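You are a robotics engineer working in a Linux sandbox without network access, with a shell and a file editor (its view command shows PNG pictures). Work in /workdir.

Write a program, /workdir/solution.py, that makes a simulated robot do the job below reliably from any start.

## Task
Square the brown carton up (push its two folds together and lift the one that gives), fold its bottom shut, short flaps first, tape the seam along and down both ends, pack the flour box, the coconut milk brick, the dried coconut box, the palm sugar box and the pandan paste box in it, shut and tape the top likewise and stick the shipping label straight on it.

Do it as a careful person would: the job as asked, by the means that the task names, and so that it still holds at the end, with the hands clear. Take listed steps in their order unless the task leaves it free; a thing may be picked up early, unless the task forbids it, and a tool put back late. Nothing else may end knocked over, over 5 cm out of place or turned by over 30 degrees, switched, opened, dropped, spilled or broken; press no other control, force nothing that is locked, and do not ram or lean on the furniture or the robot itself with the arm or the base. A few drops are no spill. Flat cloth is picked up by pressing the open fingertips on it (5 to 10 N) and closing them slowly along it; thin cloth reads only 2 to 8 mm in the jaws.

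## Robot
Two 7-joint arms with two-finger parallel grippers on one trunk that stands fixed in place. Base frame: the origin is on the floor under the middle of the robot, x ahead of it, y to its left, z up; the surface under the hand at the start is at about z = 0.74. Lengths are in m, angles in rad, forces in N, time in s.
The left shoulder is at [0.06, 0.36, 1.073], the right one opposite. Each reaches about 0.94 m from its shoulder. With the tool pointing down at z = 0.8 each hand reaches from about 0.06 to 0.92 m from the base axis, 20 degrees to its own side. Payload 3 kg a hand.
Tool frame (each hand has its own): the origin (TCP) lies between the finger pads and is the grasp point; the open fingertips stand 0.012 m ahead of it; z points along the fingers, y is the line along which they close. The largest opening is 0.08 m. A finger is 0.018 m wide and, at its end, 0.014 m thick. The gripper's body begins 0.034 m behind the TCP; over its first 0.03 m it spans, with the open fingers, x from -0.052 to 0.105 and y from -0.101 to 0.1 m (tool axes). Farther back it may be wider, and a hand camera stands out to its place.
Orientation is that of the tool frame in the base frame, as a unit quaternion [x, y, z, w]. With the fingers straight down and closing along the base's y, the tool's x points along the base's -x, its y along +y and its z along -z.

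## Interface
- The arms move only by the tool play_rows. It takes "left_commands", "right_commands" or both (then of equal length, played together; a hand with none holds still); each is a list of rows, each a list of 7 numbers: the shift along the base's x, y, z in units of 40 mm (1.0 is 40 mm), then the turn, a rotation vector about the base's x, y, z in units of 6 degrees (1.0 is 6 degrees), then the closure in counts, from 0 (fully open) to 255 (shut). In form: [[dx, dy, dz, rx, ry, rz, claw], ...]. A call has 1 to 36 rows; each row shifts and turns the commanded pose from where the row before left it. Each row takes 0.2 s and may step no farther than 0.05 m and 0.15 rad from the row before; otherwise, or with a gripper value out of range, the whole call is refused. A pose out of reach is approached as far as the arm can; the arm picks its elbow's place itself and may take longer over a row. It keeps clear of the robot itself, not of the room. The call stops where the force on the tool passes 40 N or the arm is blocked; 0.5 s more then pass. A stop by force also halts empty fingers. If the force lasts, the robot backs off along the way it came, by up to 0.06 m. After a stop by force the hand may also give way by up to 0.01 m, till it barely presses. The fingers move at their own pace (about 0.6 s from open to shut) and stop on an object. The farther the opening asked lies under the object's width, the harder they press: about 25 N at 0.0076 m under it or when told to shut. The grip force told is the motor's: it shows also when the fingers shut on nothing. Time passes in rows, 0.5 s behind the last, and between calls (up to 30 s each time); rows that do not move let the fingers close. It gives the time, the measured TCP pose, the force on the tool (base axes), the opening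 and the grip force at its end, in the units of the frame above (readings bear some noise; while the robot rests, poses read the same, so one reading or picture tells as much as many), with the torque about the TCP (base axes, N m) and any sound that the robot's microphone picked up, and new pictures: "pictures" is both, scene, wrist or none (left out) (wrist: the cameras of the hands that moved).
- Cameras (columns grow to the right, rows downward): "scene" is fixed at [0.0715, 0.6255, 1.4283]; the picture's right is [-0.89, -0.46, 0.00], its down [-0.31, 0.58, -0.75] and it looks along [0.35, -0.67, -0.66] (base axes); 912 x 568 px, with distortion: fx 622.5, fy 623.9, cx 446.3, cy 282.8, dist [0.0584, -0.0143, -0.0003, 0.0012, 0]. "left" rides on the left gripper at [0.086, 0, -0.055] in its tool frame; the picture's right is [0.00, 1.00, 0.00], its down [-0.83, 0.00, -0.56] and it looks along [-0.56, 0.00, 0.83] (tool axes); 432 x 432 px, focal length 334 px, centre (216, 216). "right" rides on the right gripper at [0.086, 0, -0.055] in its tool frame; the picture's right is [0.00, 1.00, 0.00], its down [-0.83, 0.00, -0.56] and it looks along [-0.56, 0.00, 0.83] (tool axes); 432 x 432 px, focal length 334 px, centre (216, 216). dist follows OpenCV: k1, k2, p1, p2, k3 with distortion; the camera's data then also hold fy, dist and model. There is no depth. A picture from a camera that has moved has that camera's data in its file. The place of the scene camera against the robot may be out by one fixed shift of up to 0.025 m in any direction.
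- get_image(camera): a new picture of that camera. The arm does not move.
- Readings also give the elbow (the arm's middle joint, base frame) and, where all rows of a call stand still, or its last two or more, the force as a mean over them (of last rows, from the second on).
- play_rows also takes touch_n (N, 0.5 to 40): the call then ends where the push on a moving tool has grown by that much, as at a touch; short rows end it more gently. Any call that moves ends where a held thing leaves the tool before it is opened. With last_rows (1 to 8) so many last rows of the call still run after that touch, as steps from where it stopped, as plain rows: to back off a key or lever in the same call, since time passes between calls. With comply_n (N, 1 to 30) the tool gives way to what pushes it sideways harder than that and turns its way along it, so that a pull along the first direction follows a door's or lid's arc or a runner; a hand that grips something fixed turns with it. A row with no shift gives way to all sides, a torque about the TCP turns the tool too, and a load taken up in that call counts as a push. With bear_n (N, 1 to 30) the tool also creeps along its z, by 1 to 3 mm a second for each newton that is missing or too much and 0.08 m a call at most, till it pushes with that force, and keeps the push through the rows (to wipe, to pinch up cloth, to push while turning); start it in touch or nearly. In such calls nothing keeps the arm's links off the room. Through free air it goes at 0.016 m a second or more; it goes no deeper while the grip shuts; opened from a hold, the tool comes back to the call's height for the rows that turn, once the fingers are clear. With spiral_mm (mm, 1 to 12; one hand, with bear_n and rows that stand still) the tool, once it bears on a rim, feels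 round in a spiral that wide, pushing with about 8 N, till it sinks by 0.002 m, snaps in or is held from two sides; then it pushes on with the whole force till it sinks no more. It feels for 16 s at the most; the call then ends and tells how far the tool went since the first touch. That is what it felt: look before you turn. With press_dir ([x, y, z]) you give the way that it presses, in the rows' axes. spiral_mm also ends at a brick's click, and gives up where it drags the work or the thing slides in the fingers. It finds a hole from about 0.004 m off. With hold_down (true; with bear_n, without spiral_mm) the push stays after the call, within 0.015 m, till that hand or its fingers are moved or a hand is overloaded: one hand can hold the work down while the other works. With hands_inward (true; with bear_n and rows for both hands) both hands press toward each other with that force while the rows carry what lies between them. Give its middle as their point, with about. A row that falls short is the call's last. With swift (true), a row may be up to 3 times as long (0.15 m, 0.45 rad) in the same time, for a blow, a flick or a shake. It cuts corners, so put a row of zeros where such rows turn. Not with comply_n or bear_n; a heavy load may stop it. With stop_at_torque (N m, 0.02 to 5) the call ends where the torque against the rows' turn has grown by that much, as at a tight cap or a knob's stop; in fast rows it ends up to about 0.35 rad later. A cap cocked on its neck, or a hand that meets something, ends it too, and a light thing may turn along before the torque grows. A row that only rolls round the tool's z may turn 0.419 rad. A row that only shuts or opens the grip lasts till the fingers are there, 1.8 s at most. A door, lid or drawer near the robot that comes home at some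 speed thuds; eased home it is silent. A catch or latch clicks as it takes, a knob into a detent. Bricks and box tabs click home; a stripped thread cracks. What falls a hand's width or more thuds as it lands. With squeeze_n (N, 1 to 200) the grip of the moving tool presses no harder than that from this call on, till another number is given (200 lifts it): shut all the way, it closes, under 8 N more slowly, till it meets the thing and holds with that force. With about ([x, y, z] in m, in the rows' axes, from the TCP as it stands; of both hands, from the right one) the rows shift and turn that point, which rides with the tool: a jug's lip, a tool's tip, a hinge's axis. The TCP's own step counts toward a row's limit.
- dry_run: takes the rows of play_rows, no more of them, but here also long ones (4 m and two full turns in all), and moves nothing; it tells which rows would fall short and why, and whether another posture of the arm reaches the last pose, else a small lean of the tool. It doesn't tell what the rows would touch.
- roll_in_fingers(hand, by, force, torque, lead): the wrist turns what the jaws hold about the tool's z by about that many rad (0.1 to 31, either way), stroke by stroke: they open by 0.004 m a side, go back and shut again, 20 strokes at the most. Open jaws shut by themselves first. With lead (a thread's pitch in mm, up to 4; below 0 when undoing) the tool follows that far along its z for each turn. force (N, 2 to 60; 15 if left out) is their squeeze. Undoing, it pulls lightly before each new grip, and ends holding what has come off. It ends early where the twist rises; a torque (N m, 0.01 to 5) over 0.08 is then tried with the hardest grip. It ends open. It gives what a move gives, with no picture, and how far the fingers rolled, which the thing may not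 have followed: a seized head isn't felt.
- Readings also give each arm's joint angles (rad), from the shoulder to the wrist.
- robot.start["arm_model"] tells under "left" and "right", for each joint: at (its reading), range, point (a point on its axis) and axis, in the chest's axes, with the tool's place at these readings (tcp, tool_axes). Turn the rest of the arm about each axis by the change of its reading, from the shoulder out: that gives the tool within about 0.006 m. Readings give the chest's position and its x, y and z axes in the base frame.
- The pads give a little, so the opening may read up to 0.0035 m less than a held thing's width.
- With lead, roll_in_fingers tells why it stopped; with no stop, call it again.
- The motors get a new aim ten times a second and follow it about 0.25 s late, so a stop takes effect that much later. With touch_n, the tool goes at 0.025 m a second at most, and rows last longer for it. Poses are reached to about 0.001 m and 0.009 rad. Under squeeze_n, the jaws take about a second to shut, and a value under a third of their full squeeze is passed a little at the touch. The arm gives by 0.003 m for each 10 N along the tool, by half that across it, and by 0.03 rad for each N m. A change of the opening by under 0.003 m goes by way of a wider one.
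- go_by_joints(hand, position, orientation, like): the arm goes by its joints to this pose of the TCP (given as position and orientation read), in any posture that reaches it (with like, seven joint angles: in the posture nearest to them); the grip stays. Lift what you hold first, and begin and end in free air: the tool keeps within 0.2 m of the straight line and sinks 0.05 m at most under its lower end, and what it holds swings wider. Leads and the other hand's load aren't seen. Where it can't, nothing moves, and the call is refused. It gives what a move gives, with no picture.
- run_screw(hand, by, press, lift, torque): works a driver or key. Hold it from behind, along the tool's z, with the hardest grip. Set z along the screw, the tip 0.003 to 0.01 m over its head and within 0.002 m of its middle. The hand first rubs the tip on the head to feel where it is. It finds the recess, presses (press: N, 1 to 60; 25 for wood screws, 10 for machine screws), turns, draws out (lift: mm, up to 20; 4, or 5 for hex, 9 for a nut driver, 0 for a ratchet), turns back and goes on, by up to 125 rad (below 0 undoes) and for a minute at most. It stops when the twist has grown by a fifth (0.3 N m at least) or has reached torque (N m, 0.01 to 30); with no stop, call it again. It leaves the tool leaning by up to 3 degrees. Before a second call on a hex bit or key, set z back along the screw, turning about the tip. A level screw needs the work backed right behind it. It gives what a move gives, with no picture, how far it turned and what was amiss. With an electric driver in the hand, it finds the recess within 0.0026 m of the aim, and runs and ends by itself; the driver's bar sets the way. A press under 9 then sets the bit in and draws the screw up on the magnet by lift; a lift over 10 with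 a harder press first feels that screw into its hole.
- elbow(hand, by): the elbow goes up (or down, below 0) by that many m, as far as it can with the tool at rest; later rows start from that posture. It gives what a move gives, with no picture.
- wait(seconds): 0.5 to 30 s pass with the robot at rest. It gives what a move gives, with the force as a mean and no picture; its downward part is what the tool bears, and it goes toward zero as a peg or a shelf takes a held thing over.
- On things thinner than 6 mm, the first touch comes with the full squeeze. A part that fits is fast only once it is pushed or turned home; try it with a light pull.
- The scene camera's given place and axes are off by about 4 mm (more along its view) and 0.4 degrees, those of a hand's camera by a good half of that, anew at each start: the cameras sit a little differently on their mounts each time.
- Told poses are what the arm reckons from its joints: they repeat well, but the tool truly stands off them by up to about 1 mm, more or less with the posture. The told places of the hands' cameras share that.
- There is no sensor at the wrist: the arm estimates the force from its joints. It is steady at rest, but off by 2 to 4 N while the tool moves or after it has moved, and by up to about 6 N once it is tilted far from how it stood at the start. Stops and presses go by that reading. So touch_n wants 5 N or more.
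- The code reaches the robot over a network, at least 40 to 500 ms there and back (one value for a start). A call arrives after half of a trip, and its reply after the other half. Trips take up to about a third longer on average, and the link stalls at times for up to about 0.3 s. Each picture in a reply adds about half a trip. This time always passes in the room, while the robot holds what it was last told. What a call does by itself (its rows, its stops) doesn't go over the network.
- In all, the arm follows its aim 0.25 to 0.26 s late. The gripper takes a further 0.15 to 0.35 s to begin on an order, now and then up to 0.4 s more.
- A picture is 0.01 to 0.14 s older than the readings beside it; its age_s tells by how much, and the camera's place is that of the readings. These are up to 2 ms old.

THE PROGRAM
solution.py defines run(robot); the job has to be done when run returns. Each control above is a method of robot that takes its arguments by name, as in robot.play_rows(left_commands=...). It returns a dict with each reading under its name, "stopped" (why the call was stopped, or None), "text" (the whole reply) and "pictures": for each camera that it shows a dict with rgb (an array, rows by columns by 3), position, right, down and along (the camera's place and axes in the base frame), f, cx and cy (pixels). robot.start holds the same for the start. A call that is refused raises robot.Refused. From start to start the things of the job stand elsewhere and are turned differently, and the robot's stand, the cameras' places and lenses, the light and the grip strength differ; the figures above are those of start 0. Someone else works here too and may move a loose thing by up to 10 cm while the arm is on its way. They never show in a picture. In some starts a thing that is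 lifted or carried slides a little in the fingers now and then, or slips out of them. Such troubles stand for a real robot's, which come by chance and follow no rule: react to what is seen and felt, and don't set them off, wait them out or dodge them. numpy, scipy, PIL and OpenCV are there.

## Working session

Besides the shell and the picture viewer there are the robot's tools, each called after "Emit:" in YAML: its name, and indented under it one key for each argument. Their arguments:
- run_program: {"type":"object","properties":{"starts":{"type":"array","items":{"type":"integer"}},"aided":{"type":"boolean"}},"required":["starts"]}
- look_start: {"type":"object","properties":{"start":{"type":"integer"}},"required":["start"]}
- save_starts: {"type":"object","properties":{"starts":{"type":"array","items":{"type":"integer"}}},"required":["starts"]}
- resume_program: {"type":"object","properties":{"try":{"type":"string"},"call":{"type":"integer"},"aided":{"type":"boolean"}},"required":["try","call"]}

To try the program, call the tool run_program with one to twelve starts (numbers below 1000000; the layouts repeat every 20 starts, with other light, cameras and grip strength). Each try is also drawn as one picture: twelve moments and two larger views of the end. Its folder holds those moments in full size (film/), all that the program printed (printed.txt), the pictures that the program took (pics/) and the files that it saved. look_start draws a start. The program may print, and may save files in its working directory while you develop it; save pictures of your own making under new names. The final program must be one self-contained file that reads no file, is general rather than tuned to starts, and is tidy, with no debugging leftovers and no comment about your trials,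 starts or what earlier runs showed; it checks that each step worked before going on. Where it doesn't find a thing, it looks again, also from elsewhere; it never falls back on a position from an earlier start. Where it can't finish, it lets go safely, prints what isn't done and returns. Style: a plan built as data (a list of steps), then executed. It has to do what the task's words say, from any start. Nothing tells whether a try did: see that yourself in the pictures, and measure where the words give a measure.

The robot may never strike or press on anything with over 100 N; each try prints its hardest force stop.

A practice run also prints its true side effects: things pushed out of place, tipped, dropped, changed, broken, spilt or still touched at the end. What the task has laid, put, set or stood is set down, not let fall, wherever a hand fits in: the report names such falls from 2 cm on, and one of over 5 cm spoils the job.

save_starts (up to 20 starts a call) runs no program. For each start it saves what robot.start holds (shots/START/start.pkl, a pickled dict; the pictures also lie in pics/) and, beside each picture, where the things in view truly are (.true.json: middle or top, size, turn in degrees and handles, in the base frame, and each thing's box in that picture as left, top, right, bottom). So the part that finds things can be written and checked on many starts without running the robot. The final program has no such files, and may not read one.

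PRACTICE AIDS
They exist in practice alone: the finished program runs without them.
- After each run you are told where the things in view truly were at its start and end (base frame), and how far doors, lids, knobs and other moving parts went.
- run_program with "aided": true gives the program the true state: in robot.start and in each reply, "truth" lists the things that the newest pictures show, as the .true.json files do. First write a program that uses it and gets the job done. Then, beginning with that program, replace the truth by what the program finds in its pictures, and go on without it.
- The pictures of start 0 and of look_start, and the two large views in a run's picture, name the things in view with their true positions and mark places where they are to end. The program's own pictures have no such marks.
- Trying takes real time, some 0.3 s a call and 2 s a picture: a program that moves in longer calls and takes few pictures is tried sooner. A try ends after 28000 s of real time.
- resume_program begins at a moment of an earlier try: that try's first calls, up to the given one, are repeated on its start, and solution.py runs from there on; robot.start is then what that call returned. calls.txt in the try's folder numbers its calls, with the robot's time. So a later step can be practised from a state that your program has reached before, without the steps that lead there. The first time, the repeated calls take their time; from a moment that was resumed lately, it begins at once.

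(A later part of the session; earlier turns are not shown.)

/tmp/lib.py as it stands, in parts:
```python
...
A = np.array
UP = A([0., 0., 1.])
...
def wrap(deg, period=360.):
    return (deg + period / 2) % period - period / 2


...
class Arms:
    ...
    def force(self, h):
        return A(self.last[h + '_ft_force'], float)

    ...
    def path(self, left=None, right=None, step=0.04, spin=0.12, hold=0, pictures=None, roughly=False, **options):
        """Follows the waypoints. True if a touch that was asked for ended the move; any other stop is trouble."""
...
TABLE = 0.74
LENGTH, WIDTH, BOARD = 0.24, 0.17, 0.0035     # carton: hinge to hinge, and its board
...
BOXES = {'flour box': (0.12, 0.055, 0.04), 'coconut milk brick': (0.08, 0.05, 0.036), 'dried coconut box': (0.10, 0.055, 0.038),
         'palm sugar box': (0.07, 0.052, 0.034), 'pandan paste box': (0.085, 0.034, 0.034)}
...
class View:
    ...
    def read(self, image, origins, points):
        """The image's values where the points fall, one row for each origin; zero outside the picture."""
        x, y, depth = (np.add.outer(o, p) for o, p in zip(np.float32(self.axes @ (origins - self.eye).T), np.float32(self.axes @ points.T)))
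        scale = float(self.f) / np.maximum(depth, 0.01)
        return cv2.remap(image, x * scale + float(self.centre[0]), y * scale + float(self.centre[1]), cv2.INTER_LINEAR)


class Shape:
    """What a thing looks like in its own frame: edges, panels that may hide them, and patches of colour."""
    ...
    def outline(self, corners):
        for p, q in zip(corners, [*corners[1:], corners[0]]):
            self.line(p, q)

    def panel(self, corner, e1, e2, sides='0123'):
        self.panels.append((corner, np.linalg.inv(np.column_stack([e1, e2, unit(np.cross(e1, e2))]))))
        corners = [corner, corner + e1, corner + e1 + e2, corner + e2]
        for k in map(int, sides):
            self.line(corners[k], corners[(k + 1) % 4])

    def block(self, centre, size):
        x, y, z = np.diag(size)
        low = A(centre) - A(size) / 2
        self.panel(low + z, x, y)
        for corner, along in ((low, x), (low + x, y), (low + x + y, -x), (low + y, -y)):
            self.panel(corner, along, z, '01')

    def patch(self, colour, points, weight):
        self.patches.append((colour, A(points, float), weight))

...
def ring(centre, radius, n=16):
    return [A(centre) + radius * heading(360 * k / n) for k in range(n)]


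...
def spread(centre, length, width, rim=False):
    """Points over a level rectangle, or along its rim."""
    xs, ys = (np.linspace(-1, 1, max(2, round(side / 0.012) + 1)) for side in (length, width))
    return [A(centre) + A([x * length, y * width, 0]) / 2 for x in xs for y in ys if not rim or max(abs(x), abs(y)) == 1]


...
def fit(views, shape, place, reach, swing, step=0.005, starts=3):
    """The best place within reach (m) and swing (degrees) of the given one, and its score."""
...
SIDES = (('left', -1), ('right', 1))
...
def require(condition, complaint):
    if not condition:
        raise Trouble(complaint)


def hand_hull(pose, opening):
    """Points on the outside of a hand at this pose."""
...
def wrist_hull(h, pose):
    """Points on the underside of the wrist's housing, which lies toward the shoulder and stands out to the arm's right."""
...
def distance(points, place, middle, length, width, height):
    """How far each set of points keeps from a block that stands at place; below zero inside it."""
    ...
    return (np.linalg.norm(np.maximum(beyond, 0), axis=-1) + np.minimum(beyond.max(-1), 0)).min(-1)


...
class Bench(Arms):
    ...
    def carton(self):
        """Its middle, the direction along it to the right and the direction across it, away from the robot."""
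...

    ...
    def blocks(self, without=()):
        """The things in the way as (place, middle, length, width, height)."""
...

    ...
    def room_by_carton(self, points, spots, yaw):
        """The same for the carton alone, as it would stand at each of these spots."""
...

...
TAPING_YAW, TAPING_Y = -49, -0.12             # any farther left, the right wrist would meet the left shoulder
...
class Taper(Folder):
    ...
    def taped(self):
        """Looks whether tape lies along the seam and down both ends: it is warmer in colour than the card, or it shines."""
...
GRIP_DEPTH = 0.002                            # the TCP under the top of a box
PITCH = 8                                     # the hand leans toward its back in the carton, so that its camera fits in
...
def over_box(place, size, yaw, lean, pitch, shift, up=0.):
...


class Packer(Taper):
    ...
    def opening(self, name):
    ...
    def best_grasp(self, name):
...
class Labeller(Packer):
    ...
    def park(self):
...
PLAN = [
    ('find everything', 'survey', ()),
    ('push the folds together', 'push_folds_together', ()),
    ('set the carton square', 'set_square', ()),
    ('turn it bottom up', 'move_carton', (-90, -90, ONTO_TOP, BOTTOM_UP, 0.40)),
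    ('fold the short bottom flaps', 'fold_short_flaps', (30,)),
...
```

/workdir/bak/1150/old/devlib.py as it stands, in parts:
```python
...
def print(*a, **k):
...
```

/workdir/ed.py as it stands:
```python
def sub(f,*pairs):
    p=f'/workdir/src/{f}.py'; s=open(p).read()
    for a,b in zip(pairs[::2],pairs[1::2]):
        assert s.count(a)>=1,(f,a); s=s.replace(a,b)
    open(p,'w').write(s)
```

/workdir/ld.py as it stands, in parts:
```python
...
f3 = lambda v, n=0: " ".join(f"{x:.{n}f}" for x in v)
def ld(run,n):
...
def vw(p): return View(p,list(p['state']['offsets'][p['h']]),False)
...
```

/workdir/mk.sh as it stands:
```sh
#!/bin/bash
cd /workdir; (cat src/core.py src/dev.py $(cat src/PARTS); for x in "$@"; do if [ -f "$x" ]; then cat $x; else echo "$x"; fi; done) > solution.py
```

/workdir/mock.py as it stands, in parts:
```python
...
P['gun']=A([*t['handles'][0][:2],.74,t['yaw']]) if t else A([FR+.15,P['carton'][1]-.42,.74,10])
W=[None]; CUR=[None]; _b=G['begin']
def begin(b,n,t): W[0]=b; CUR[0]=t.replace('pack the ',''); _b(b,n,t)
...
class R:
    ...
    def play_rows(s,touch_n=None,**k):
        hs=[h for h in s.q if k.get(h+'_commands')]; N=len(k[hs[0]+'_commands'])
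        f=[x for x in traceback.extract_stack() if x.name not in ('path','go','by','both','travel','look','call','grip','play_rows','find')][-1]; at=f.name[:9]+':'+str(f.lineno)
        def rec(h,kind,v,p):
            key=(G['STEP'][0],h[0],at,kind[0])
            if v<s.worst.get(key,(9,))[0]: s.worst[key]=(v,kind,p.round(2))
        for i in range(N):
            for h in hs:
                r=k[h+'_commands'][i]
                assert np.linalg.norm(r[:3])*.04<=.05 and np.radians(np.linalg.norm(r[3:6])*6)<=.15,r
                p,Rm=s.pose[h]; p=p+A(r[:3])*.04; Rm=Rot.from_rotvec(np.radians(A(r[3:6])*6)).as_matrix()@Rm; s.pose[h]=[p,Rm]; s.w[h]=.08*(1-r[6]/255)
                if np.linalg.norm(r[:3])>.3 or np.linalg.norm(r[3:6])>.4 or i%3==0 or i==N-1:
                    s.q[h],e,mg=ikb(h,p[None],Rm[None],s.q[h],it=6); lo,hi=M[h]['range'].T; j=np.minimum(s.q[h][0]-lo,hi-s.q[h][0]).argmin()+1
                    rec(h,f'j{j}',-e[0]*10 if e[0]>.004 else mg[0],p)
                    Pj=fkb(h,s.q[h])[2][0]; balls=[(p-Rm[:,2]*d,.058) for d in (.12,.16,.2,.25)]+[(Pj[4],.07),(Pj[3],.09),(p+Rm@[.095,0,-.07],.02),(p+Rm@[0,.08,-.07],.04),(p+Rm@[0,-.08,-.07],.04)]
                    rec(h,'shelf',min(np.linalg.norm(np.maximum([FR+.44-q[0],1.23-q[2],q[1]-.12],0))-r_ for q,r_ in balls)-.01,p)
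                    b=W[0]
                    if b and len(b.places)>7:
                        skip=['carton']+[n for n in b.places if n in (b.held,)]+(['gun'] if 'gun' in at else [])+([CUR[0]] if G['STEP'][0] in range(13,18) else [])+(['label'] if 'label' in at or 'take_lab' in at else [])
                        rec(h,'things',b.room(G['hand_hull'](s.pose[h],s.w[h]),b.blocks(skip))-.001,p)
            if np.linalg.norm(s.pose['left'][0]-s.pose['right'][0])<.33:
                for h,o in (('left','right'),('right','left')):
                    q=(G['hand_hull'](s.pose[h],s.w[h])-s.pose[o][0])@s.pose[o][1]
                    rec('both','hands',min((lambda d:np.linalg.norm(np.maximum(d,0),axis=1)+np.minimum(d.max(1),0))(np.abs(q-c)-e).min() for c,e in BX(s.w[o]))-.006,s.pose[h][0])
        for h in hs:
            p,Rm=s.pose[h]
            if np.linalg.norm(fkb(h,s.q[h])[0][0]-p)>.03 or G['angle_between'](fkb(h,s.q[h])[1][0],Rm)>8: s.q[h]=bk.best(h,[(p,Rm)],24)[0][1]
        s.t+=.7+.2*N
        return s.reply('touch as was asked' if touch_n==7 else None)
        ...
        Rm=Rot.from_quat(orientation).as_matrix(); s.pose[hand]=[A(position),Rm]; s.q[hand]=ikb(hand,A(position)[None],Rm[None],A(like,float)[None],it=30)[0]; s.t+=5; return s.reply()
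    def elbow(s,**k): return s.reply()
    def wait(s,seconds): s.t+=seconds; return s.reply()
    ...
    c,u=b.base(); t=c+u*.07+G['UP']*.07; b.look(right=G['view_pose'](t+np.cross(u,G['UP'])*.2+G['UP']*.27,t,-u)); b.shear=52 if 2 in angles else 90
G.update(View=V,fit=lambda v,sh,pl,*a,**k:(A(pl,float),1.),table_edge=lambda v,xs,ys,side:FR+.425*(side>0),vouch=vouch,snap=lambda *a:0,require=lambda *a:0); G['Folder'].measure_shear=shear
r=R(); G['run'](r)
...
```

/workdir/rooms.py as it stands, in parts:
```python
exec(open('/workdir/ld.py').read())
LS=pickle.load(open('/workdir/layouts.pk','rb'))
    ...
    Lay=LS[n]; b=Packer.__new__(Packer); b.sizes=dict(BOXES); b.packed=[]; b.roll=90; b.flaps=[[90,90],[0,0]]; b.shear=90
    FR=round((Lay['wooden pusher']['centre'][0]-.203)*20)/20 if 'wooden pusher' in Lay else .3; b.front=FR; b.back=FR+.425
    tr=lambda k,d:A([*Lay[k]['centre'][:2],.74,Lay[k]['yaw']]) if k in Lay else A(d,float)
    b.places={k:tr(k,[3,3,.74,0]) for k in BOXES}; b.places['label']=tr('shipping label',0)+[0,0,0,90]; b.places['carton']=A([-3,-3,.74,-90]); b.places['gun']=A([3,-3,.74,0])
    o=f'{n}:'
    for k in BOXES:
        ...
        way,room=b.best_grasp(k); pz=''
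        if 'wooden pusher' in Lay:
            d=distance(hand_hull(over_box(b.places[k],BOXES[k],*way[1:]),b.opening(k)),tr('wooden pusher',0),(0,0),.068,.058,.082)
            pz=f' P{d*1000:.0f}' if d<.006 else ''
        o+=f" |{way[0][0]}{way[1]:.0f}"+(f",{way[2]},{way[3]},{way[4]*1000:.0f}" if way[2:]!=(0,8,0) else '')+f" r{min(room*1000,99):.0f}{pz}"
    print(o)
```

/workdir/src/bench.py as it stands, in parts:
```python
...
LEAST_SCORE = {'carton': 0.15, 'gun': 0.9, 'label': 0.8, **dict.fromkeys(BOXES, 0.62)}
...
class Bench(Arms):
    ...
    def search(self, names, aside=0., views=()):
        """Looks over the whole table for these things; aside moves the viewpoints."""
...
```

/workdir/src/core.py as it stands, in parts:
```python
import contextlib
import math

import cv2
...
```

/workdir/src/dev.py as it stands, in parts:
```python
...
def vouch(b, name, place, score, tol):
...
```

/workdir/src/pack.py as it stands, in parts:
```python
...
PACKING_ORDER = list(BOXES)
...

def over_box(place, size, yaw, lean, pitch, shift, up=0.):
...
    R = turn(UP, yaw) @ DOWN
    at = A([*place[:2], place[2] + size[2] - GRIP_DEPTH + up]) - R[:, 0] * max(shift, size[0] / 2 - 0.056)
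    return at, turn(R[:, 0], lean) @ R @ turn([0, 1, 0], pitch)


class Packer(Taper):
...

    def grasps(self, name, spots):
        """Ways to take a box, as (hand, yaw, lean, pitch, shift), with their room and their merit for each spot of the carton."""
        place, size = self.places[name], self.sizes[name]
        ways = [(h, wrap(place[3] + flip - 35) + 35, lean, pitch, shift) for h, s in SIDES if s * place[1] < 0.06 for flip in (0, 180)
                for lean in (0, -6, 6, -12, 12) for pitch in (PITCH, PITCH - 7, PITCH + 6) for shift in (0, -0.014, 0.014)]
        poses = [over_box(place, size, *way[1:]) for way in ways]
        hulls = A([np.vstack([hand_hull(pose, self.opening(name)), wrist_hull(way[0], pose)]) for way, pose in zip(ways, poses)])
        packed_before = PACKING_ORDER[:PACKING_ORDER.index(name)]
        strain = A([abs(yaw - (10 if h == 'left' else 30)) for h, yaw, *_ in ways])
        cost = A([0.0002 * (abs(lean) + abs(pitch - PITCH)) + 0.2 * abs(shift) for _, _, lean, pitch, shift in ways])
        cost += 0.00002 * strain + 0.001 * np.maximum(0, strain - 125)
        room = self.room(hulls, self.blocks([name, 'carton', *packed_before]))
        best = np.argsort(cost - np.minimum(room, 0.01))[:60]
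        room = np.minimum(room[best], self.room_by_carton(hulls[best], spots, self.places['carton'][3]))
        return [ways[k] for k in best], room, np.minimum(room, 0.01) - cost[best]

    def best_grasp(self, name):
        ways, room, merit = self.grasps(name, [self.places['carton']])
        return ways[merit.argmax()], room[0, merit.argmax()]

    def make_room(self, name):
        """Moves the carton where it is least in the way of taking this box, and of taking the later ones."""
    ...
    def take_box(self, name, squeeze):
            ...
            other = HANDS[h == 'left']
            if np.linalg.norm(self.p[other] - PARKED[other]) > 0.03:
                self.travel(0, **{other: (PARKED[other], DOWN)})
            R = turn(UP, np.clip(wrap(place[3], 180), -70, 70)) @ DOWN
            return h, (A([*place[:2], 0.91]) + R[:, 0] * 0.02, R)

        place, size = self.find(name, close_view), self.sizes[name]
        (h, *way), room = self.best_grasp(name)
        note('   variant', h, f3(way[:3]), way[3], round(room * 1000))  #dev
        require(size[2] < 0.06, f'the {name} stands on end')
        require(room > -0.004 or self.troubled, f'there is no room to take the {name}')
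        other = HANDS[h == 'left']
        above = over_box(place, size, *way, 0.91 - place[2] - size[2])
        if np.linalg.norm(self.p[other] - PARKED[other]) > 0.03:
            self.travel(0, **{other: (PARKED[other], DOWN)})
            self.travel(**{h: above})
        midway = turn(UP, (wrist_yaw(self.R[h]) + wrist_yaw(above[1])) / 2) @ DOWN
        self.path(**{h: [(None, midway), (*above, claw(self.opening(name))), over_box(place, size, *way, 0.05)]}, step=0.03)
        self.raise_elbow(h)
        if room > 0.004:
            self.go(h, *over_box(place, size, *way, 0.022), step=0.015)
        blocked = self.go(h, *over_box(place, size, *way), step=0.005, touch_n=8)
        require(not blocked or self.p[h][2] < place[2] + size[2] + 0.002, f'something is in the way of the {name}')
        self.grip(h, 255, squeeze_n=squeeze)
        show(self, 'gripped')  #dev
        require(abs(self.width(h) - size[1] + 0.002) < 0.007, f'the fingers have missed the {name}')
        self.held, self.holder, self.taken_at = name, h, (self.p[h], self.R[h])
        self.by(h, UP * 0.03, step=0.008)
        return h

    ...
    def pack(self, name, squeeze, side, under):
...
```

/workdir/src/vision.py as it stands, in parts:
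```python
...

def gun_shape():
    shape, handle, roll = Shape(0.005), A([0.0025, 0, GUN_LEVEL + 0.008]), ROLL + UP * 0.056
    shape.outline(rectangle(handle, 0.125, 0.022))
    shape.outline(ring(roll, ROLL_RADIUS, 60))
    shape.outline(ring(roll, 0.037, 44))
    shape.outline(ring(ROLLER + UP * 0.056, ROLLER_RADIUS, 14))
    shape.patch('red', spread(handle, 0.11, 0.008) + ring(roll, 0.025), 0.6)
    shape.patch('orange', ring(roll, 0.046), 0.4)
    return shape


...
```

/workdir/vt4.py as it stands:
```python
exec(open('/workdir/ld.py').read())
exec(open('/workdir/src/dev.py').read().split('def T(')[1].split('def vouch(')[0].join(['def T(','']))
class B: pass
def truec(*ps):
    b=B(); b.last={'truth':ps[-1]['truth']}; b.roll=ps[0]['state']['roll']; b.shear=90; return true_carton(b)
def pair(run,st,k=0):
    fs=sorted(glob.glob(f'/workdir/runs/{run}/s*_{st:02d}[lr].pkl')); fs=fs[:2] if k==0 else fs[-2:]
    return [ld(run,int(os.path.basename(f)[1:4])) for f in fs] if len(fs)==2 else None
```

View /workdir/pics/m.png

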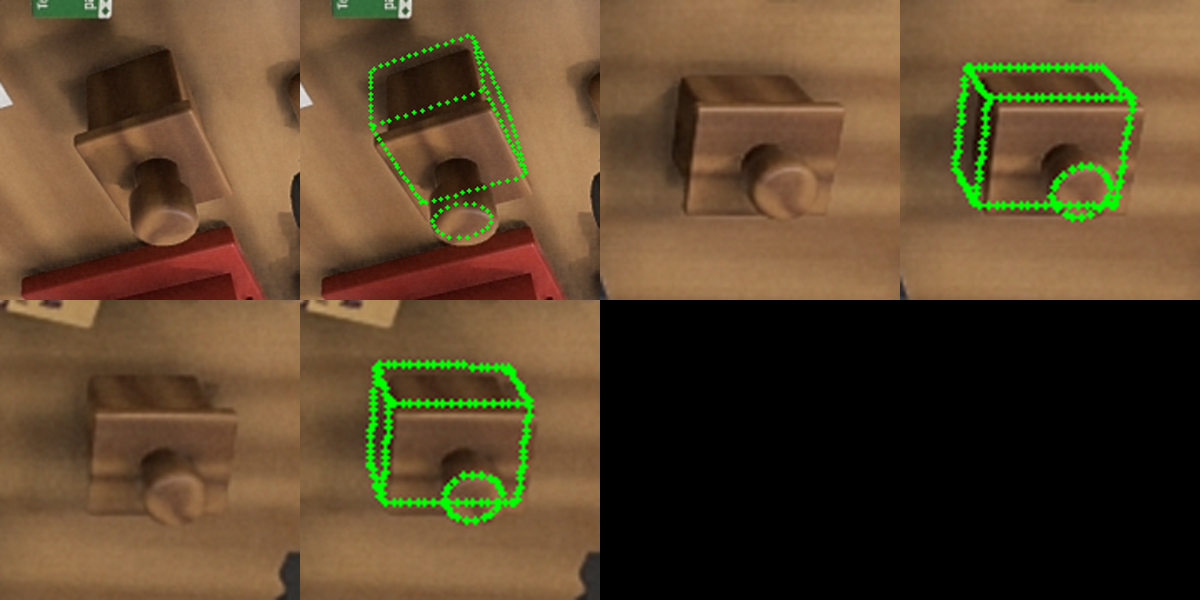

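```bash
cd /workdir && python3 - <<'EOF'
from ed import sub
sub('vision', """def gun_shape():""", """def pusher_shape():
    shape = Shape(0.004)
    shape.panel(A([-0.034, -0.029, 0.046]), A([0.068, 0, 0]), A([0, 0.058, 0]))
    shape.block(UP * 0.02, (0.058, 0.048, 0.04))
    shape.outline(ring(UP * 0.078, 0.0135, 14))
    shape.patch('brown', spread(UP * 0.046, 0.06, 0.05), 0.3)
    return shape


def gun_shape():""")
exec(open('/workdir/ld.py').read())
seen=set()
for d in sorted(glob.glob('/workdir/runs/06[0-9]_start*')+glob.glob('/workdir/runs/05[0-9]_start*'),reverse=True):
    run=os.path.basename(d); k=run.split('_')[1]
    if k in seen or not glob.glob(d+'/s003_00l.pkl'): continue
    seen.add(k); ps=[ld(run,n) for n in (1,3)]; t=[t for p in ps for t in p['truth'] if t['name']=='wooden pusher']
    o=run
    for p in ps:
        try: v=vw(p)
        except Exception as e: o+=' x'; continue
        t0=time.time(); pl,sc=fit([v],pusher_shape(),[p['state']['front']+.2 if p is ps[1] else .5,v.eye[1]+.1,TABLE,-90],.22,20,.007)
        o+=f" | {sc:.2f} {f3((pl[:2]-t[0]['centre'][:2])*1000) if t else pl} {time.time()-t0:.1f}s"
    print(o)
EOF
```

```text
067_start7 | 0.86 2 -0 0.0s | 0.48 99 -321 0.0s
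067_start4 | 0.69 2 2 0.0s | 0.49 5 -12 0.0s
067_start13 | 0.80 1 3 0.0s | 0.61 73 -361 0.0s
067_start0 | 0.75 0 1 0.0s | 0.55 160 -352 0.0s
054_start19 | 0.74 1 3 0.0s | 0.42 20 -169 0.0s
053_start8 | 0.73 -1 3 0.0s | 0.61 -16 -189 0.0s
053_start5 | 0.83 [  0.55356667   0.43173036   0.74       -90.        ] 0.0s | 0.63 [ 6.24066667e-01  8.64927935e-02  7.40000000e-01 -8.92073848e+01] 0.0s
053_start3 | 0.80 2 1 0.0s | 0.72 72 -337 0.0s
053_start16 | 0.67 1 -2 0.0s | 0.52 1 -0 0.0s
053_start12 | 0.87 [  0.50616667   0.42664861   0.74       -89.93394873] 0.0s | 0.53 [  0.53703333   0.23999983   0.74       -65.24430871] 0.0s
053_start10 | 0.71 -2 0 0.0s | 0.41 -3 -87 0.0s
053_start1 | 0.87 1 -1 0.0s | 0.56 16 -233 0.0s
```

```bash
cd /workdir && python3 - <<'EOF'
from ed import sub
sub('bench', """        self.search([*BOXES, 'gun', 'label'], views=views)
""", """        place, score = fit(views[:1], pusher_shape(), [x, y + 0.4, TABLE, -90], 0.2, 20, 0.007)
        vouch(self, 'wooden pusher', place, score, 0.01)  #dev
        if score > LEAST_SCORE['pusher']:
            self.places['pusher'] = place
        self.search([*BOXES, 'gun', 'label'], views=views)
""", "'label': 0.8, **", "'label': 0.8, 'pusher': 0.55, **", """                 'carton': [((0, 0), LENGTH""", """                 'pusher': [((0, 0), 0.068, 0.058, 0.047), ((0, 0), 0.028, 0.028, 0.082)],
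                 'carton': [((0, 0), LENGTH""", "for name in parts if name not in without for part", "for name in parts if name in self.places and name not in without for part")
sub('pack', "for lean in (0, -6, 6, -12, 12)", "for lean in range(-18, 19, 6)", """    at = A([*place[:2], place[2] + size[2] - GRIP_DEPTH + up])""", """    at = A([*place[:2], place[2] + size[2] - GRIP_DEPTH - 0.0005 * max(0, abs(lean) - 12) + up])""",
"[0.0002 * (abs(lean) + abs(pitch - PITCH))", "[0.00002 * lean ** 2 + 0.0002 * abs(pitch - PITCH)")
EOF
sed -i "s/    o=f'{n}:'/    b.places['pusher']=tr('wooden pusher',[3,3,.74,0]); o=f'{n}:'/; s/if 'wooden pusher' in Lay:$/if 0:/" rooms.py; python3 rooms.py; grep -n "def hand_hull" -A8 src/bench.py | head -3
```

```text
0: |l-4 r16 |l-34 r35 |r99 r25 |r88 r11 |l89 r41
1: |l25 r36 |l54 r28 |r116,6,14,0 r9 |r1 r27 |l-13,-12,8,0 r11
2: |l-7 r24 |l-1 r45 |l-109,-12,14,0 r10 |r75,18,1,-14 r4 |l-59,-12,8,0 r11
3: |l84 r38 |l12,-12,8,0 r-6 |l-92,-12,8,0 r7 |r107,12,8,0 r15 |l42,12,1,0 r2
4: |l20 r51 |l-14 r38 |r68,6,8,0 r14 |r2 r56 |l29,0,1,0 r8
5: |l-13 r28 |l97 r23 |l-92,-12,8,0 r7 |r72,18,1,-14 r10 |l0,-12,8,0 r11
6: |l-7 r25 |l44 r34 |l-92,-12,8,0 r7 |r93,18,8,0 r14 |l31 r31
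7: |l-6 r21 |l-33,0,8,14 r10 |r81,12,8,0 r11 |r86,12,8,0 r11 |l-15,-12,8,0 r14
8: |l-65,-12,8,0 r12 |l30 r70 |l-92,-12,8,0 r7 |r93,18,8,0 r14 |l-15,-12,8,14 r4
9: |l108,12,8,0 r5 |l-74 r78 |r95,6,8,0 r17 |r108,18,14,0 r9 |l-15,-18,8,0 r10
10: |l-1 r38 |l-61 r79 |r86 r37 |r85 r19 |l100,6,14,0 r11
11: |l-1 r21 |l3 r50 |r86,12,8,0 r9 |r8 r26 |l60,12,8,0 r12
12: |l115,6,8,0 r13 |l80 r11 |r72 r39 |r-43 r26 |l86 r17
13: |l-23 r38 |l32 r34 |l96,18,8,0 r8 |r24 r24 |l-115,-12,8,14 r2
14: |l2 r44 |l8 r41 |l-10 r32 |l9 r64 |l-71,-12,8,0 r9
15: |l31 r36 |l84 r46 |l98 r28 |r92,12,8,0 r8 |l89,0,8,14 r-4
16: |l8 r34 |l46 r68 |r76,12,8,0 r10 |r18 r27 ?
17: |l-13 r42 |l39 r39 |r99 r13 |r100 r24 |l-90,-12,8,0 r10
18: |l75 r16 |l-65 r79 |r91,18,8,0 r9 |r79,6,8,0 r14 |l15 r32
19: |l-13 r48 |l82 r33 |r98,12,8,0 r12 |r92,18,8,0 r-2 |l116,12,14,14 r11
17:def hand_hull(pose, opening):
18-    """Points on the outside of a hand at this pose."""
19-    points = [(x, y * (opening / 2 + out), z) for x in (-0.009, 0.009) for y in (-1, 1) for out, z in ((0, TIP), (0.014, TIP), (0.026, -0.025))]
```

```bash
cd /workdir && cat >> rooms.py <<'EOF'
    if n in (3,15,13) and len(sys.argv)>1:
        k={3:'coconut milk brick'}.get(n,'pandan paste box'); way,room=b.best_grasp(k)
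        print({q[:6]:f3(v[:2]*1000)+f' {v[3]:.0f}' for q,v in b.places.items() if abs(v[0])<2})
        pose=over_box(b.places[k],BOXES[k],*way[1:]); H=np.vstack([hand_hull(pose,b.opening(k)),wrist_hull(way[0],pose)])
        for bl in b.blocks([k,'carton']):
            d=distance(H[:,None],*bl)
            if d.min()<.008: print('   ',f3(bl[0][:2]*1000),bl[2:],round(d.min()*1000),f3((H[d.argmin()]-pose[0])@pose[1]*1000))
EOF
python3 rooms.py 1 | grep -A5 -E '^(3|13|15):' | grep -vE '^(4|5|6|14|16|17|18|19):'
```

```text
3: |l84 r38 |l12,-12,8,0 r-6 |l-92,-12,8,0 r7 |r107,12,8,0 r15 |l42,12,1,0 r2
{'flour ': '314 239 -96', 'coconu': '622 135 12', 'dried ': '621 -5 -92', 'palm s': '613 -292 107', 'pandan': '458 262 -138', 'label': '553 240 0', 'pusher': '453 375 -90'}
    553 240 (0.118, 0.12, 0.075) -6 -9 57 -25
--
13: |l-23 r38 |l32 r34 |l96,18,8,0 r8 |r24 r24 |l-115,-12,8,14 r2
{'flour ': '435 137 -23', 'coconu': '435 283 -148', 'dried ': '732 83 -84', 'palm s': '717 -248 24', 'pandan': '538 247 -115', 'label': '634 242 -4', 'pusher': '553 375 -90'}
    634 242 (0.114, 0.076, 0.075) 2 9 49 -25
    435 283 (0.08, 0.05, 0.036) 8 -20 -102 -37
15: |l31 r36 |l84 r46 |l98 r28 |r92,12,8,0 r8 |l89,0,8,14 r-4
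{'flour ': '410 194 -149', 'coconu': '400 323 -96', 'dried ': '610 89 -82', 'palm s': '668 -136 -88', 'pandan': '599 252 89', 'label': '688 222 2', 'pusher': '503 425 -90'}
    688 222 (0.118, 0.12, 0.075) -4 20 -102 -37
    688 222 (0.114, 0.076, 0.075) -4 20 -102 -37
```

```bash
cd /workdir && python3 - <<'EOF'
from ed import sub
s=open('src/pack.py').read()
a=s.index("    def grasps(self"); b=s.index("    def best_grasp")
s=s[:a]+'''    def grasps(self, name, spots):
        """Ways to take a box, as (hand, yaw, lean, pitch, shift, rise), with their room and merit for each spot of the carton."""
        place, size = self.places[name], self.sizes[name]
        blocks = self.blocks([name, 'carton', *PACKING_ORDER[:PACKING_ORDER.index(name)]])
        for shifts, rises in (([0], [0]), ([0, -0.014, 0.012, 0.022], [0, 0.006])):
            ways = [(h, wrap(place[3] + flip - 35) + 35, *rest) for h, s in SIDES if s * place[1] < 0.06 for flip in (0, 180)
                    for rest in itertools.product(range(-18, 19, 6), (PITCH, PITCH - 7, PITCH + 6), shifts, rises) if abs(rest[0]) + 1000 * rest[3] < 19]
            poses = [over_box(place, size, *way[1:]) for way in ways]
            hulls = A([np.vstack([hand_hull(pose, self.opening(name)), wrist_hull(way[0], pose)]) for way, pose in zip(ways, poses)])
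            yaw, lean, pitch, shift, rise = A([way[1:] for way in ways]).T
            strain = np.abs(yaw - [10 if way[0] == 'left' else 30 for way in ways])
            cost = (0.00002 * (strain + lean ** 2) + 0.001 * np.maximum(0, strain - 125) + 0.0002 * np.abs(pitch - PITCH)
                    + 0.2 * np.abs(shift) + 0.4 * rise)
            room = self.room(hulls, blocks)
            best = np.argsort(cost - np.minimum(room, 0.01))[:60]
            if room[best[0]] > 0.005:
                break
        room = np.minimum(room[best], self.room_by_carton(hulls[best], spots, self.places['carton'][3]))
        return [ways[k] for k in best], room, np.minimum(room, 0.01) - cost[best]

'''+s[b:]
open('src/pack.py','w').write(s)
sub('pack', "pitch, shift, up=0.):", "pitch, shift, rise, up=0.):", "max(0, abs(lean) - 12) + up])", "max(0, abs(lean) - 12) + rise + up])",
 '"""shift: how far from its middle the box is taken; it must not stand out by more than the carton allows."""', '"""A hand at a box; shift moves it along the box, as far as the carton allows, and rise makes the grip shallower."""',
 "f3(way[:3]), way[3],", "f3(way[:3]), way[3:],", "self.p[h][2] < place[2] + size[2] + 0.002, f'something", "self.p[h][2] < place[2] + size[2] + 0.0055, f'something",
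 "require(room > -0.004 or self.troubled", "require(room > -0.008 or self.troubled")
sub('core', "import contextlib\n", "import contextlib\nimport itertools\n")
EOF
sed -i 's/{way\[4\]\*1000:.0f}" if way\[2:\]!=(0,8,0)/{way[4]*1000:.0f},{way[5]*1000:.0f}" if way[2:]!=(0,8,0,0)/' rooms.py; time python3 rooms.py | grep -E 'r-|r[0-4]( |$)|,6 r'; ./mk.sh "ATTEMPTS=3; TRUST=0; LIMIT[:]=[750,2100]"; sed -i "s/^    def elbow(s,\*\*k)/    def dry_run(s,**k): return s.reply()\n    def elbow(s,**k)/; s/G\['Folder'\].measure_shear=shear/G['Folder'].measure_shear=shear; G['Taper'].taped=lambda b:(b.measure_carton(),1)[1]/; s/range(13,18)/range(12,17)/" mock.py; time ./mk20 0 13
```

```text
1: |l25 r36 |l54 r28 |r116,6,14,0,0 r9 |r1 r27 |l-13,-12,8,0,0 r11
2: |l-7 r24 |l-1 r45 |l-109,-12,14,0,0 r10 |r75,18,1,-14,0 r4 |l-59,-12,8,0,0 r11
3: |l84 r38 |l12,-12,8,0,6 r-3 |l-92,-12,8,0,0 r7 |r107,12,8,0,0 r15 |l42,12,1,-14,6 r9
4: |l20 r51 |l-14 r38 |r68,6,8,0,0 r14 |r2 r56 |l29,0,1,0,0 r8
9: |l108,12,8,0,6 r8 |l-74 r78 |r95,6,8,0,0 r17 |r108,18,14,0,0 r9 |l-15,-18,8,0,0 r10
12: |l115,6,8,0,0 r13 |l80 r11 |r72 r39 |r-43 r26 |l86 r17
15: |l31 r36 |l84 r46 |l98 r28 |r92,12,8,0,0 r8 |l89,6,8,22,0 r3
19: |l-13 r48 |l82 r33 |r98,12,8,0,0 r12 |r92,18,8,0,0 r-2 |l116,12,14,12,0 r11
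  File "<string>", line 1555, in run
  File "<string>", line 732, in survey
  File "<stdin>", line 67, in vouch
KeyError: 'wooden pusher'
  File "<string>", line 1555, in run
  File "<string>", line 732, in survey
  File "<stdin>", line 67, in vouch
KeyError: 'wooden pusher'
real	0m8.334s
user	0m8.483s
sys	0m0.048s

real	0m0.285s
user	0m0.466s
sys	0m0.066s
```

```bash
cd /workdir && sed -i "s/^W=\[None\]/P['wooden pusher']=0\nW=[None]/; s/len(b.places)>7/len(b.places)>8/" mock.py && time ./mk20 0 13
```

```text
0 r survey shelf @720 0:9 
1 l push_fold things @874 13:4 
2 r set_squar j4 @920 0:5 
6 l move_cart j5 @988 0:20 
7 r put_gun_b j4 @1117 0:6 
8 l move_cart j5 @971 0:7 
13 l take_box j4 @1307 0:75 
20 l move_cart j6 @988 0:162 13:184 
21 r put_gun_b j4 @1117 0:11 
22 l measure_c j6 @781 0:754 
22 l stick_lab j4 @1477 0:11 
real	0m11.418s
user	0m20.077s
sys	0m0.185s
```

```bash
cd /workdir && ./mk.sh "ATTEMPTS=3; TRUST=1; LIMIT[:]=[750,2200]" && cp -r src bak/1200
```

```text
(no output)
```

Emit:
run_program:
  starts: [0,1,2,3,5,8,9,10,15,19]
  aided: true

```text
start 0: the program ran to its end; ended at 1301 s after 459 calls; force stops 0; side effects: none; picture: runs/068_start0/film.png
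truly, at the start (base frame, m): brown carton middle [0.381, 0.005, 0.742], turned -93.0 degrees; flour box middle [0.417, 0.195, 0.76], turned -4.0 degrees; brown carton inside top [0.336, 0.007, 0.828], turned -93.0 degrees; coconut milk brick middle [0.331, 0.293, 0.758], turned -34.0 degrees; dried coconut box middle [0.582, -0.023, 0.759], turned -81.0 degrees; palm sugar box middle [0.593, -0.243, 0.757], turned -92.0 degrees; pandan paste box middle [0.42, 0.302, 0.757], turned 89.0 degrees; shipping label middle [0.65, 0.249, 0.815], turned -60.0 degrees; carton leaflet middle [0.766, -0.047, 0.873], turned -90.0 degrees; wooden pusher middle [0.453, 0.425, 0.781], turned -90.0 degrees; brown carton back top flap middle [0.465, -0.17, 0.752], turned to 0.0 degrees (shut 90.0, open 0.0); label feeder middle [0.672, 0.262, 0.777], turned -60.0 degrees; red tape gun middle [0.522, -0.385, 0.769], turned -2.0 degrees; crank handle middle [0.34, 0.476, 0.753], turned 0.0 degrees; brown carton front top flap middle [0.475, 0.0, 0.742], turned to 0.0 degrees (shut 90.0, open 0.0); brown carton back wall middle [0.372, -0.165, 0.752], turned to 178.0 degrees (shut 90.0, open 0.0)
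truly, at the end (base frame, m): brown carton middle [0.507, -0.032, 0.792], turned -48.0 degrees; shipping label middle [0.481, -0.068, 0.845], turned -138.0 degrees; wooden pusher middle [0.453, 0.425, 0.781], turned -90.0 degrees; red tape gun middle [0.527, -0.383, 0.769], turned -1.0 degrees; crank handle middle [0.34, 0.476, 0.753], turned 0.0 degrees; brown carton right top flap middle [0.495, -0.149, 0.839], turned to 89.9 degrees (shut 90.0, open 0.0); brown carton back top flap middle [0.41, -0.119, 0.843], turned to 90.0 degrees (shut 90.0, open 0.0); brown carton right wall middle [0.523, -0.181, 0.792], turned to 89.9 degrees (shut 90.0, open 0.0); brown carton back wall middle [0.377, -0.148, 0.792], turned to 90.1 degrees (shut 90.0, open 0.0); red checked napkin middle [0.455, -0.664, 0.763], its own corners [[0.455, -0.569, 0.741], [0.555, -0.627, 0.741], [0.485, -0.714, 0.744], [0.365, -0.648, 0.741]], 19% lying open; label feeder middle [0.672, 0.262, 0.777], turned -60.0 degrees; brown carton front top flap middle [0.474, -0.061, 0.843], turned to 90.2 degrees (shut 90.0, open 0.0); brown carton left top flap middle [0.389, -0.032, 0.839], turned to 89.9 degrees (shut 90.0, open 0.0); brown carton left wall middle [0.36, 0.001, 0.792], turned to 89.9 degrees (shut 90.0, open 0.0)
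truly, parts that move: brown carton back top flap turns from 90 (shut) to 0 (open) degrees: 0 at the start, 0 to 90.3 on the way, 90 at the end; brown carton front top flap turns from 90 (shut) to 0 (open) degrees: 0 at the start, 0 to 90.3 on the way, 90.2 at the end; brown carton back wall turns from 90 (shut) to 0 (open) degrees: 178 at the start, 47.2 to 178 on the way, 90.1 at the end; brown carton left wall turns from 90 (shut) to 0 (open) degrees: 2 at the start, 2 to 132.8 on the way, 89.9 at the end; brown carton left top flap turns from 90 (shut) to 0 (open) degrees: 0 at the start, -15.9 to 104.7 on the way, 89.9 at the end; brown carton back bottom flap turns from 90 (shut) to 0 (open) degrees: 0 at the start, 0 to 90.3 on the way, 90 at the end; brown carton left bottom flap turns from 90 (shut) to 0 (open) degrees: 0 at the start, 0 to 111.6 on the way, 89.7 at the end; brown carton right wall turns from 90 (shut) to 0 (open) degrees: 2 at the start, 2 to 119.2 on the way, 89.9 at the end
fold the long top flaps: the left hand cannot get there

start 1: the program ran to its end; ended at 1338 s after 444 calls; force stops 0; side effects: kit gun is still touched; picture: runs/068_start1/film.png
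truly, at the start (base frame, m): brown carton middle [0.393, -0.028, 0.742], turned -77.0 degrees; flour box middle [0.439, 0.188, 0.76], turned 25.0 degrees; brown carton inside top [0.349, -0.037, 0.828], turned -77.0 degrees; coconut milk brick middle [0.408, 0.327, 0.758], turned -126.0 degrees; dried coconut box middle [0.617, -0.024, 0.759], turned -64.0 degrees; palm sugar box middle [0.624, -0.247, 0.757], turned 1.0 degrees; pandan paste box middle [0.576, 0.156, 0.757], turned 167.0 degrees; shipping label middle [0.62, 0.295, 0.815], turned -74.0 degrees; label feeder middle [0.645, 0.302, 0.777], turned -74.0 degrees; brown carton back wall middle [0.431, -0.193, 0.752], turned to 178.0 degrees (shut 90.0, open 0.0); brown carton back top flap middle [0.522, -0.172, 0.752], turned to 0.0 degrees (shut 90.0, open 0.0); brown carton back bottom flap middle [0.339, -0.214, 0.752], turned to 0.0 degrees (shut 90.0, open 0.0); red tape gun middle [0.457, -0.384, 0.769], turned 11.0 degrees; wooden pusher middle [0.453, 0.425, 0.781], turned -90.0 degrees; brown carton front top flap middle [0.484, -0.007, 0.742], turned to 0.0 degrees (shut 90.0, open 0.0); brown carton left top flap middle [0.473, 0.027, 0.749], turned to 0.0 degrees (shut 90.0, open 0.0)
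truly, at the end (base frame, m): brown carton middle [0.499, -0.065, 0.792], turned -46.0 degrees; coconut milk brick middle [0.524, -0.174, 0.765], turned -135.0 degrees; dried coconut box middle [0.459, -0.098, 0.762], turned -135.0 degrees; palm sugar box middle [0.502, -0.12, 0.788], turned 45.0 degrees; pandan paste box middle [0.457, -0.086, 0.798], turned -135.0 degrees; shipping label middle [0.62, 0.295, 0.815], turned -74.0 degrees; red tape gun middle [0.592, -0.449, 1.161], turned 67.0 degrees; tea set leaflet middle [0.792, -0.615, 1.383], turned -90.0 degrees; wooden pusher middle [0.453, 0.425, 0.781], turned -90.0 degrees; label feeder middle [0.645, 0.302, 0.777], turned -74.0 degrees; press leaflet middle [0.792, -0.145, 1.383], turned -90.0 degrees
truly, parts that move: brown carton back wall turns from 90 (shut) to 0 (open) degrees: 178 at the start, 47.1 to 178 on the way, 90.1 at the end; brown carton back top flap turns from 90 (shut) to 0 (open) degrees: 0 at the start, -0.6 to 90.3 on the way, 90 at the end; brown carton back bottom flap turns from 90 (shut) to 0 (open) degrees: 0 at the start, 0 to 90.3 on the way, 90 at the end; brown carton front top flap turns from 90 (shut) to 0 (open) degrees: 0 at the start, -0.4 to 90.3 on the way, 90.3 at the end; brown carton left top flap turns from 90 (shut) to 0 (open) degrees: 0 at the start, -17.8 to 105.9 on the way, 90 at the end; brown carton left wall turns from 90 (shut) to 0 (open) degrees: 2 at the start, 2 to 132.9 on the way, 89.9 at the end; brown carton left bottom flap turns from 90 (shut) to 0 (open) degrees: 0 at the start, 0 to 113.9 on the way, 89.7 at the end; brown carton right wall turns from 90 (shut) to 0 (open) degrees: 2 at the start, 2 to 132.9 on the way, 89.9 at the end
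set the carton square: the carton does not stay square
tape the bottom: the right hand cannot get there
tape the top: the right hand cannot get there
tape the top: the right hand cannot get there
tape the top: the right hand cannot get there

start 2: the program ran to its end; ended at 1389 s after 496 calls; force stops 1, the hardest at 44 N; side effects: none; picture: runs/068_start2/film.png
truly, at the start (base frame, m): brown carton middle [0.464, -0.042, 0.742], turned -83.0 degrees; flour box middle [0.399, 0.133, 0.76], turned -7.0 degrees; brown carton inside top [0.42, -0.048, 0.828], turned -83.0 degrees; coconut milk brick middle [0.408, 0.23, 0.758], turned -1.0 degrees; dried coconut box middle [0.673, 0.016, 0.759], turned -109.0 degrees; palm sugar box middle [0.685, -0.123, 0.757], turned 75.0 degrees; pandan paste box middle [0.525, 0.168, 0.757], turned -59.0 degrees; shipping label middle [0.659, 0.205, 0.815], turned -119.0 degrees; brown carton back top flap middle [0.579, -0.199, 0.752], turned to 0.0 degrees (shut 90.0, open 0.0); brown carton back wall middle [0.486, -0.211, 0.752], turned to 178.0 degrees (shut 90.0, open 0.0); brown carton front top flap middle [0.557, -0.03, 0.742], turned to 0.0 degrees (shut 90.0, open 0.0); brown carton back bottom flap middle [0.393, -0.223, 0.752], turned to 0.0 degrees (shut 90.0, open 0.0); brown carton left top flap middle [0.549, 0.004, 0.749], turned to 0.0 degrees (shut 90.0, open 0.0); brown carton left wall middle [0.46, -0.008, 0.749], turned to 2.0 degrees (shut 90.0, open 0.0); brown carton front bottom flap middle [0.371, -0.055, 0.742], turned to 0.0 degrees (shut 90.0, open 0.0); wooden pusher middle [0.503, 0.375, 0.781], turned -90.0 degrees
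truly, at the end (base frame, m): brown carton middle [0.542, -0.063, 0.792], turned -47.0 degrees; coconut milk brick middle [0.407, 0.23, 0.758], turned -1.0 degrees; shipping label middle [0.517, -0.099, 0.845], turned -137.0 degrees; brown carton back top flap middle [0.446, -0.152, 0.843], turned to 89.8 degrees (shut 90.0, open 0.0); brown carton back wall middle [0.415, -0.182, 0.792], turned to 90.0 degrees (shut 90.0, open 0.0); brown carton right top flap middle [0.532, -0.18, 0.839], turned to 89.9 degrees (shut 90.0, open 0.0); red tape gun middle [0.505, -0.434, 0.769], turned 9.0 degrees; brown carton right wall middle [0.562, -0.211, 0.792], turned to 90.0 degrees (shut 90.0, open 0.0); wooden pusher middle [0.503, 0.375, 0.781], turned -90.0 degrees; brown carton left top flap middle [0.424, -0.065, 0.839], turned to 89.9 degrees (shut 90.0, open 0.0); brown carton front top flap middle [0.51, -0.092, 0.843], turned to 90.2 degrees (shut 90.0, open 0.0); brown carton left wall middle [0.395, -0.034, 0.792], turned to 90.0 degrees (shut 90.0, open 0.0); label feeder middle [0.682, 0.193, 0.777], turned -119.0 degrees
truly, parts that move: brown carton back top flap turns from 90 (shut) to 0 (open) degrees: 0 at the start, -0.2 to 90.3 on the way, 89.8 at the end; brown carton back wall turns from 90 (shut) to 0 (open) degrees: 178 at the start, 46.6 to 178 on the way, 90 at the end; brown carton front top flap turns from 90 (shut) to 0 (open) degrees: 0 at the start, -2 to 90.3 on the way, 90.2 at the end; brown carton back bottom flap turns from 90 (shut) to 0 (open) degrees: 0 at the start, -11.4 to 90.3 on the way, 90 at the end; brown carton left top flap turns from 90 (shut) to 0 (open) degrees: 0 at the start, 0 to 104.4 on the way, 89.9 at the end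; brown carton left wall turns from 90 (shut) to 0 (open) degrees: 2 at the start, 2 to 133.4 on the way, 90 at the end; brown carton front bottom flap turns from 90 (shut) to 0 (open) degrees: 0 at the start, -9.2 to 90.3 on the way, 90 at the end; brown carton left bottom flap turns from 90 (shut) to 0 (open) degrees: 0 at the start, 0 to 109.8 on the way, 89.7 at the end
fold the short bottom flaps: stopped in row 2 (right hand): the force on the tool passed its limit at 44 N (the readings are from after the stop)
tape the bottom: the right hand cannot get there
pack the coconut milk brick: stopped in row 4 (left hand): the held thing left the tool
pack the dried coconut box: something is in the way of the dried coconut box
pack the pandan paste box: stopped in row 4 (left hand): the held thing left the tool

start 3: the program ran to its end; ended at 1230 s after 460 calls; force stops 0; side effects: kit flour was dropped, not set down; flour box was let fall 5 cm into its place; picture: runs/068_start3/film.png
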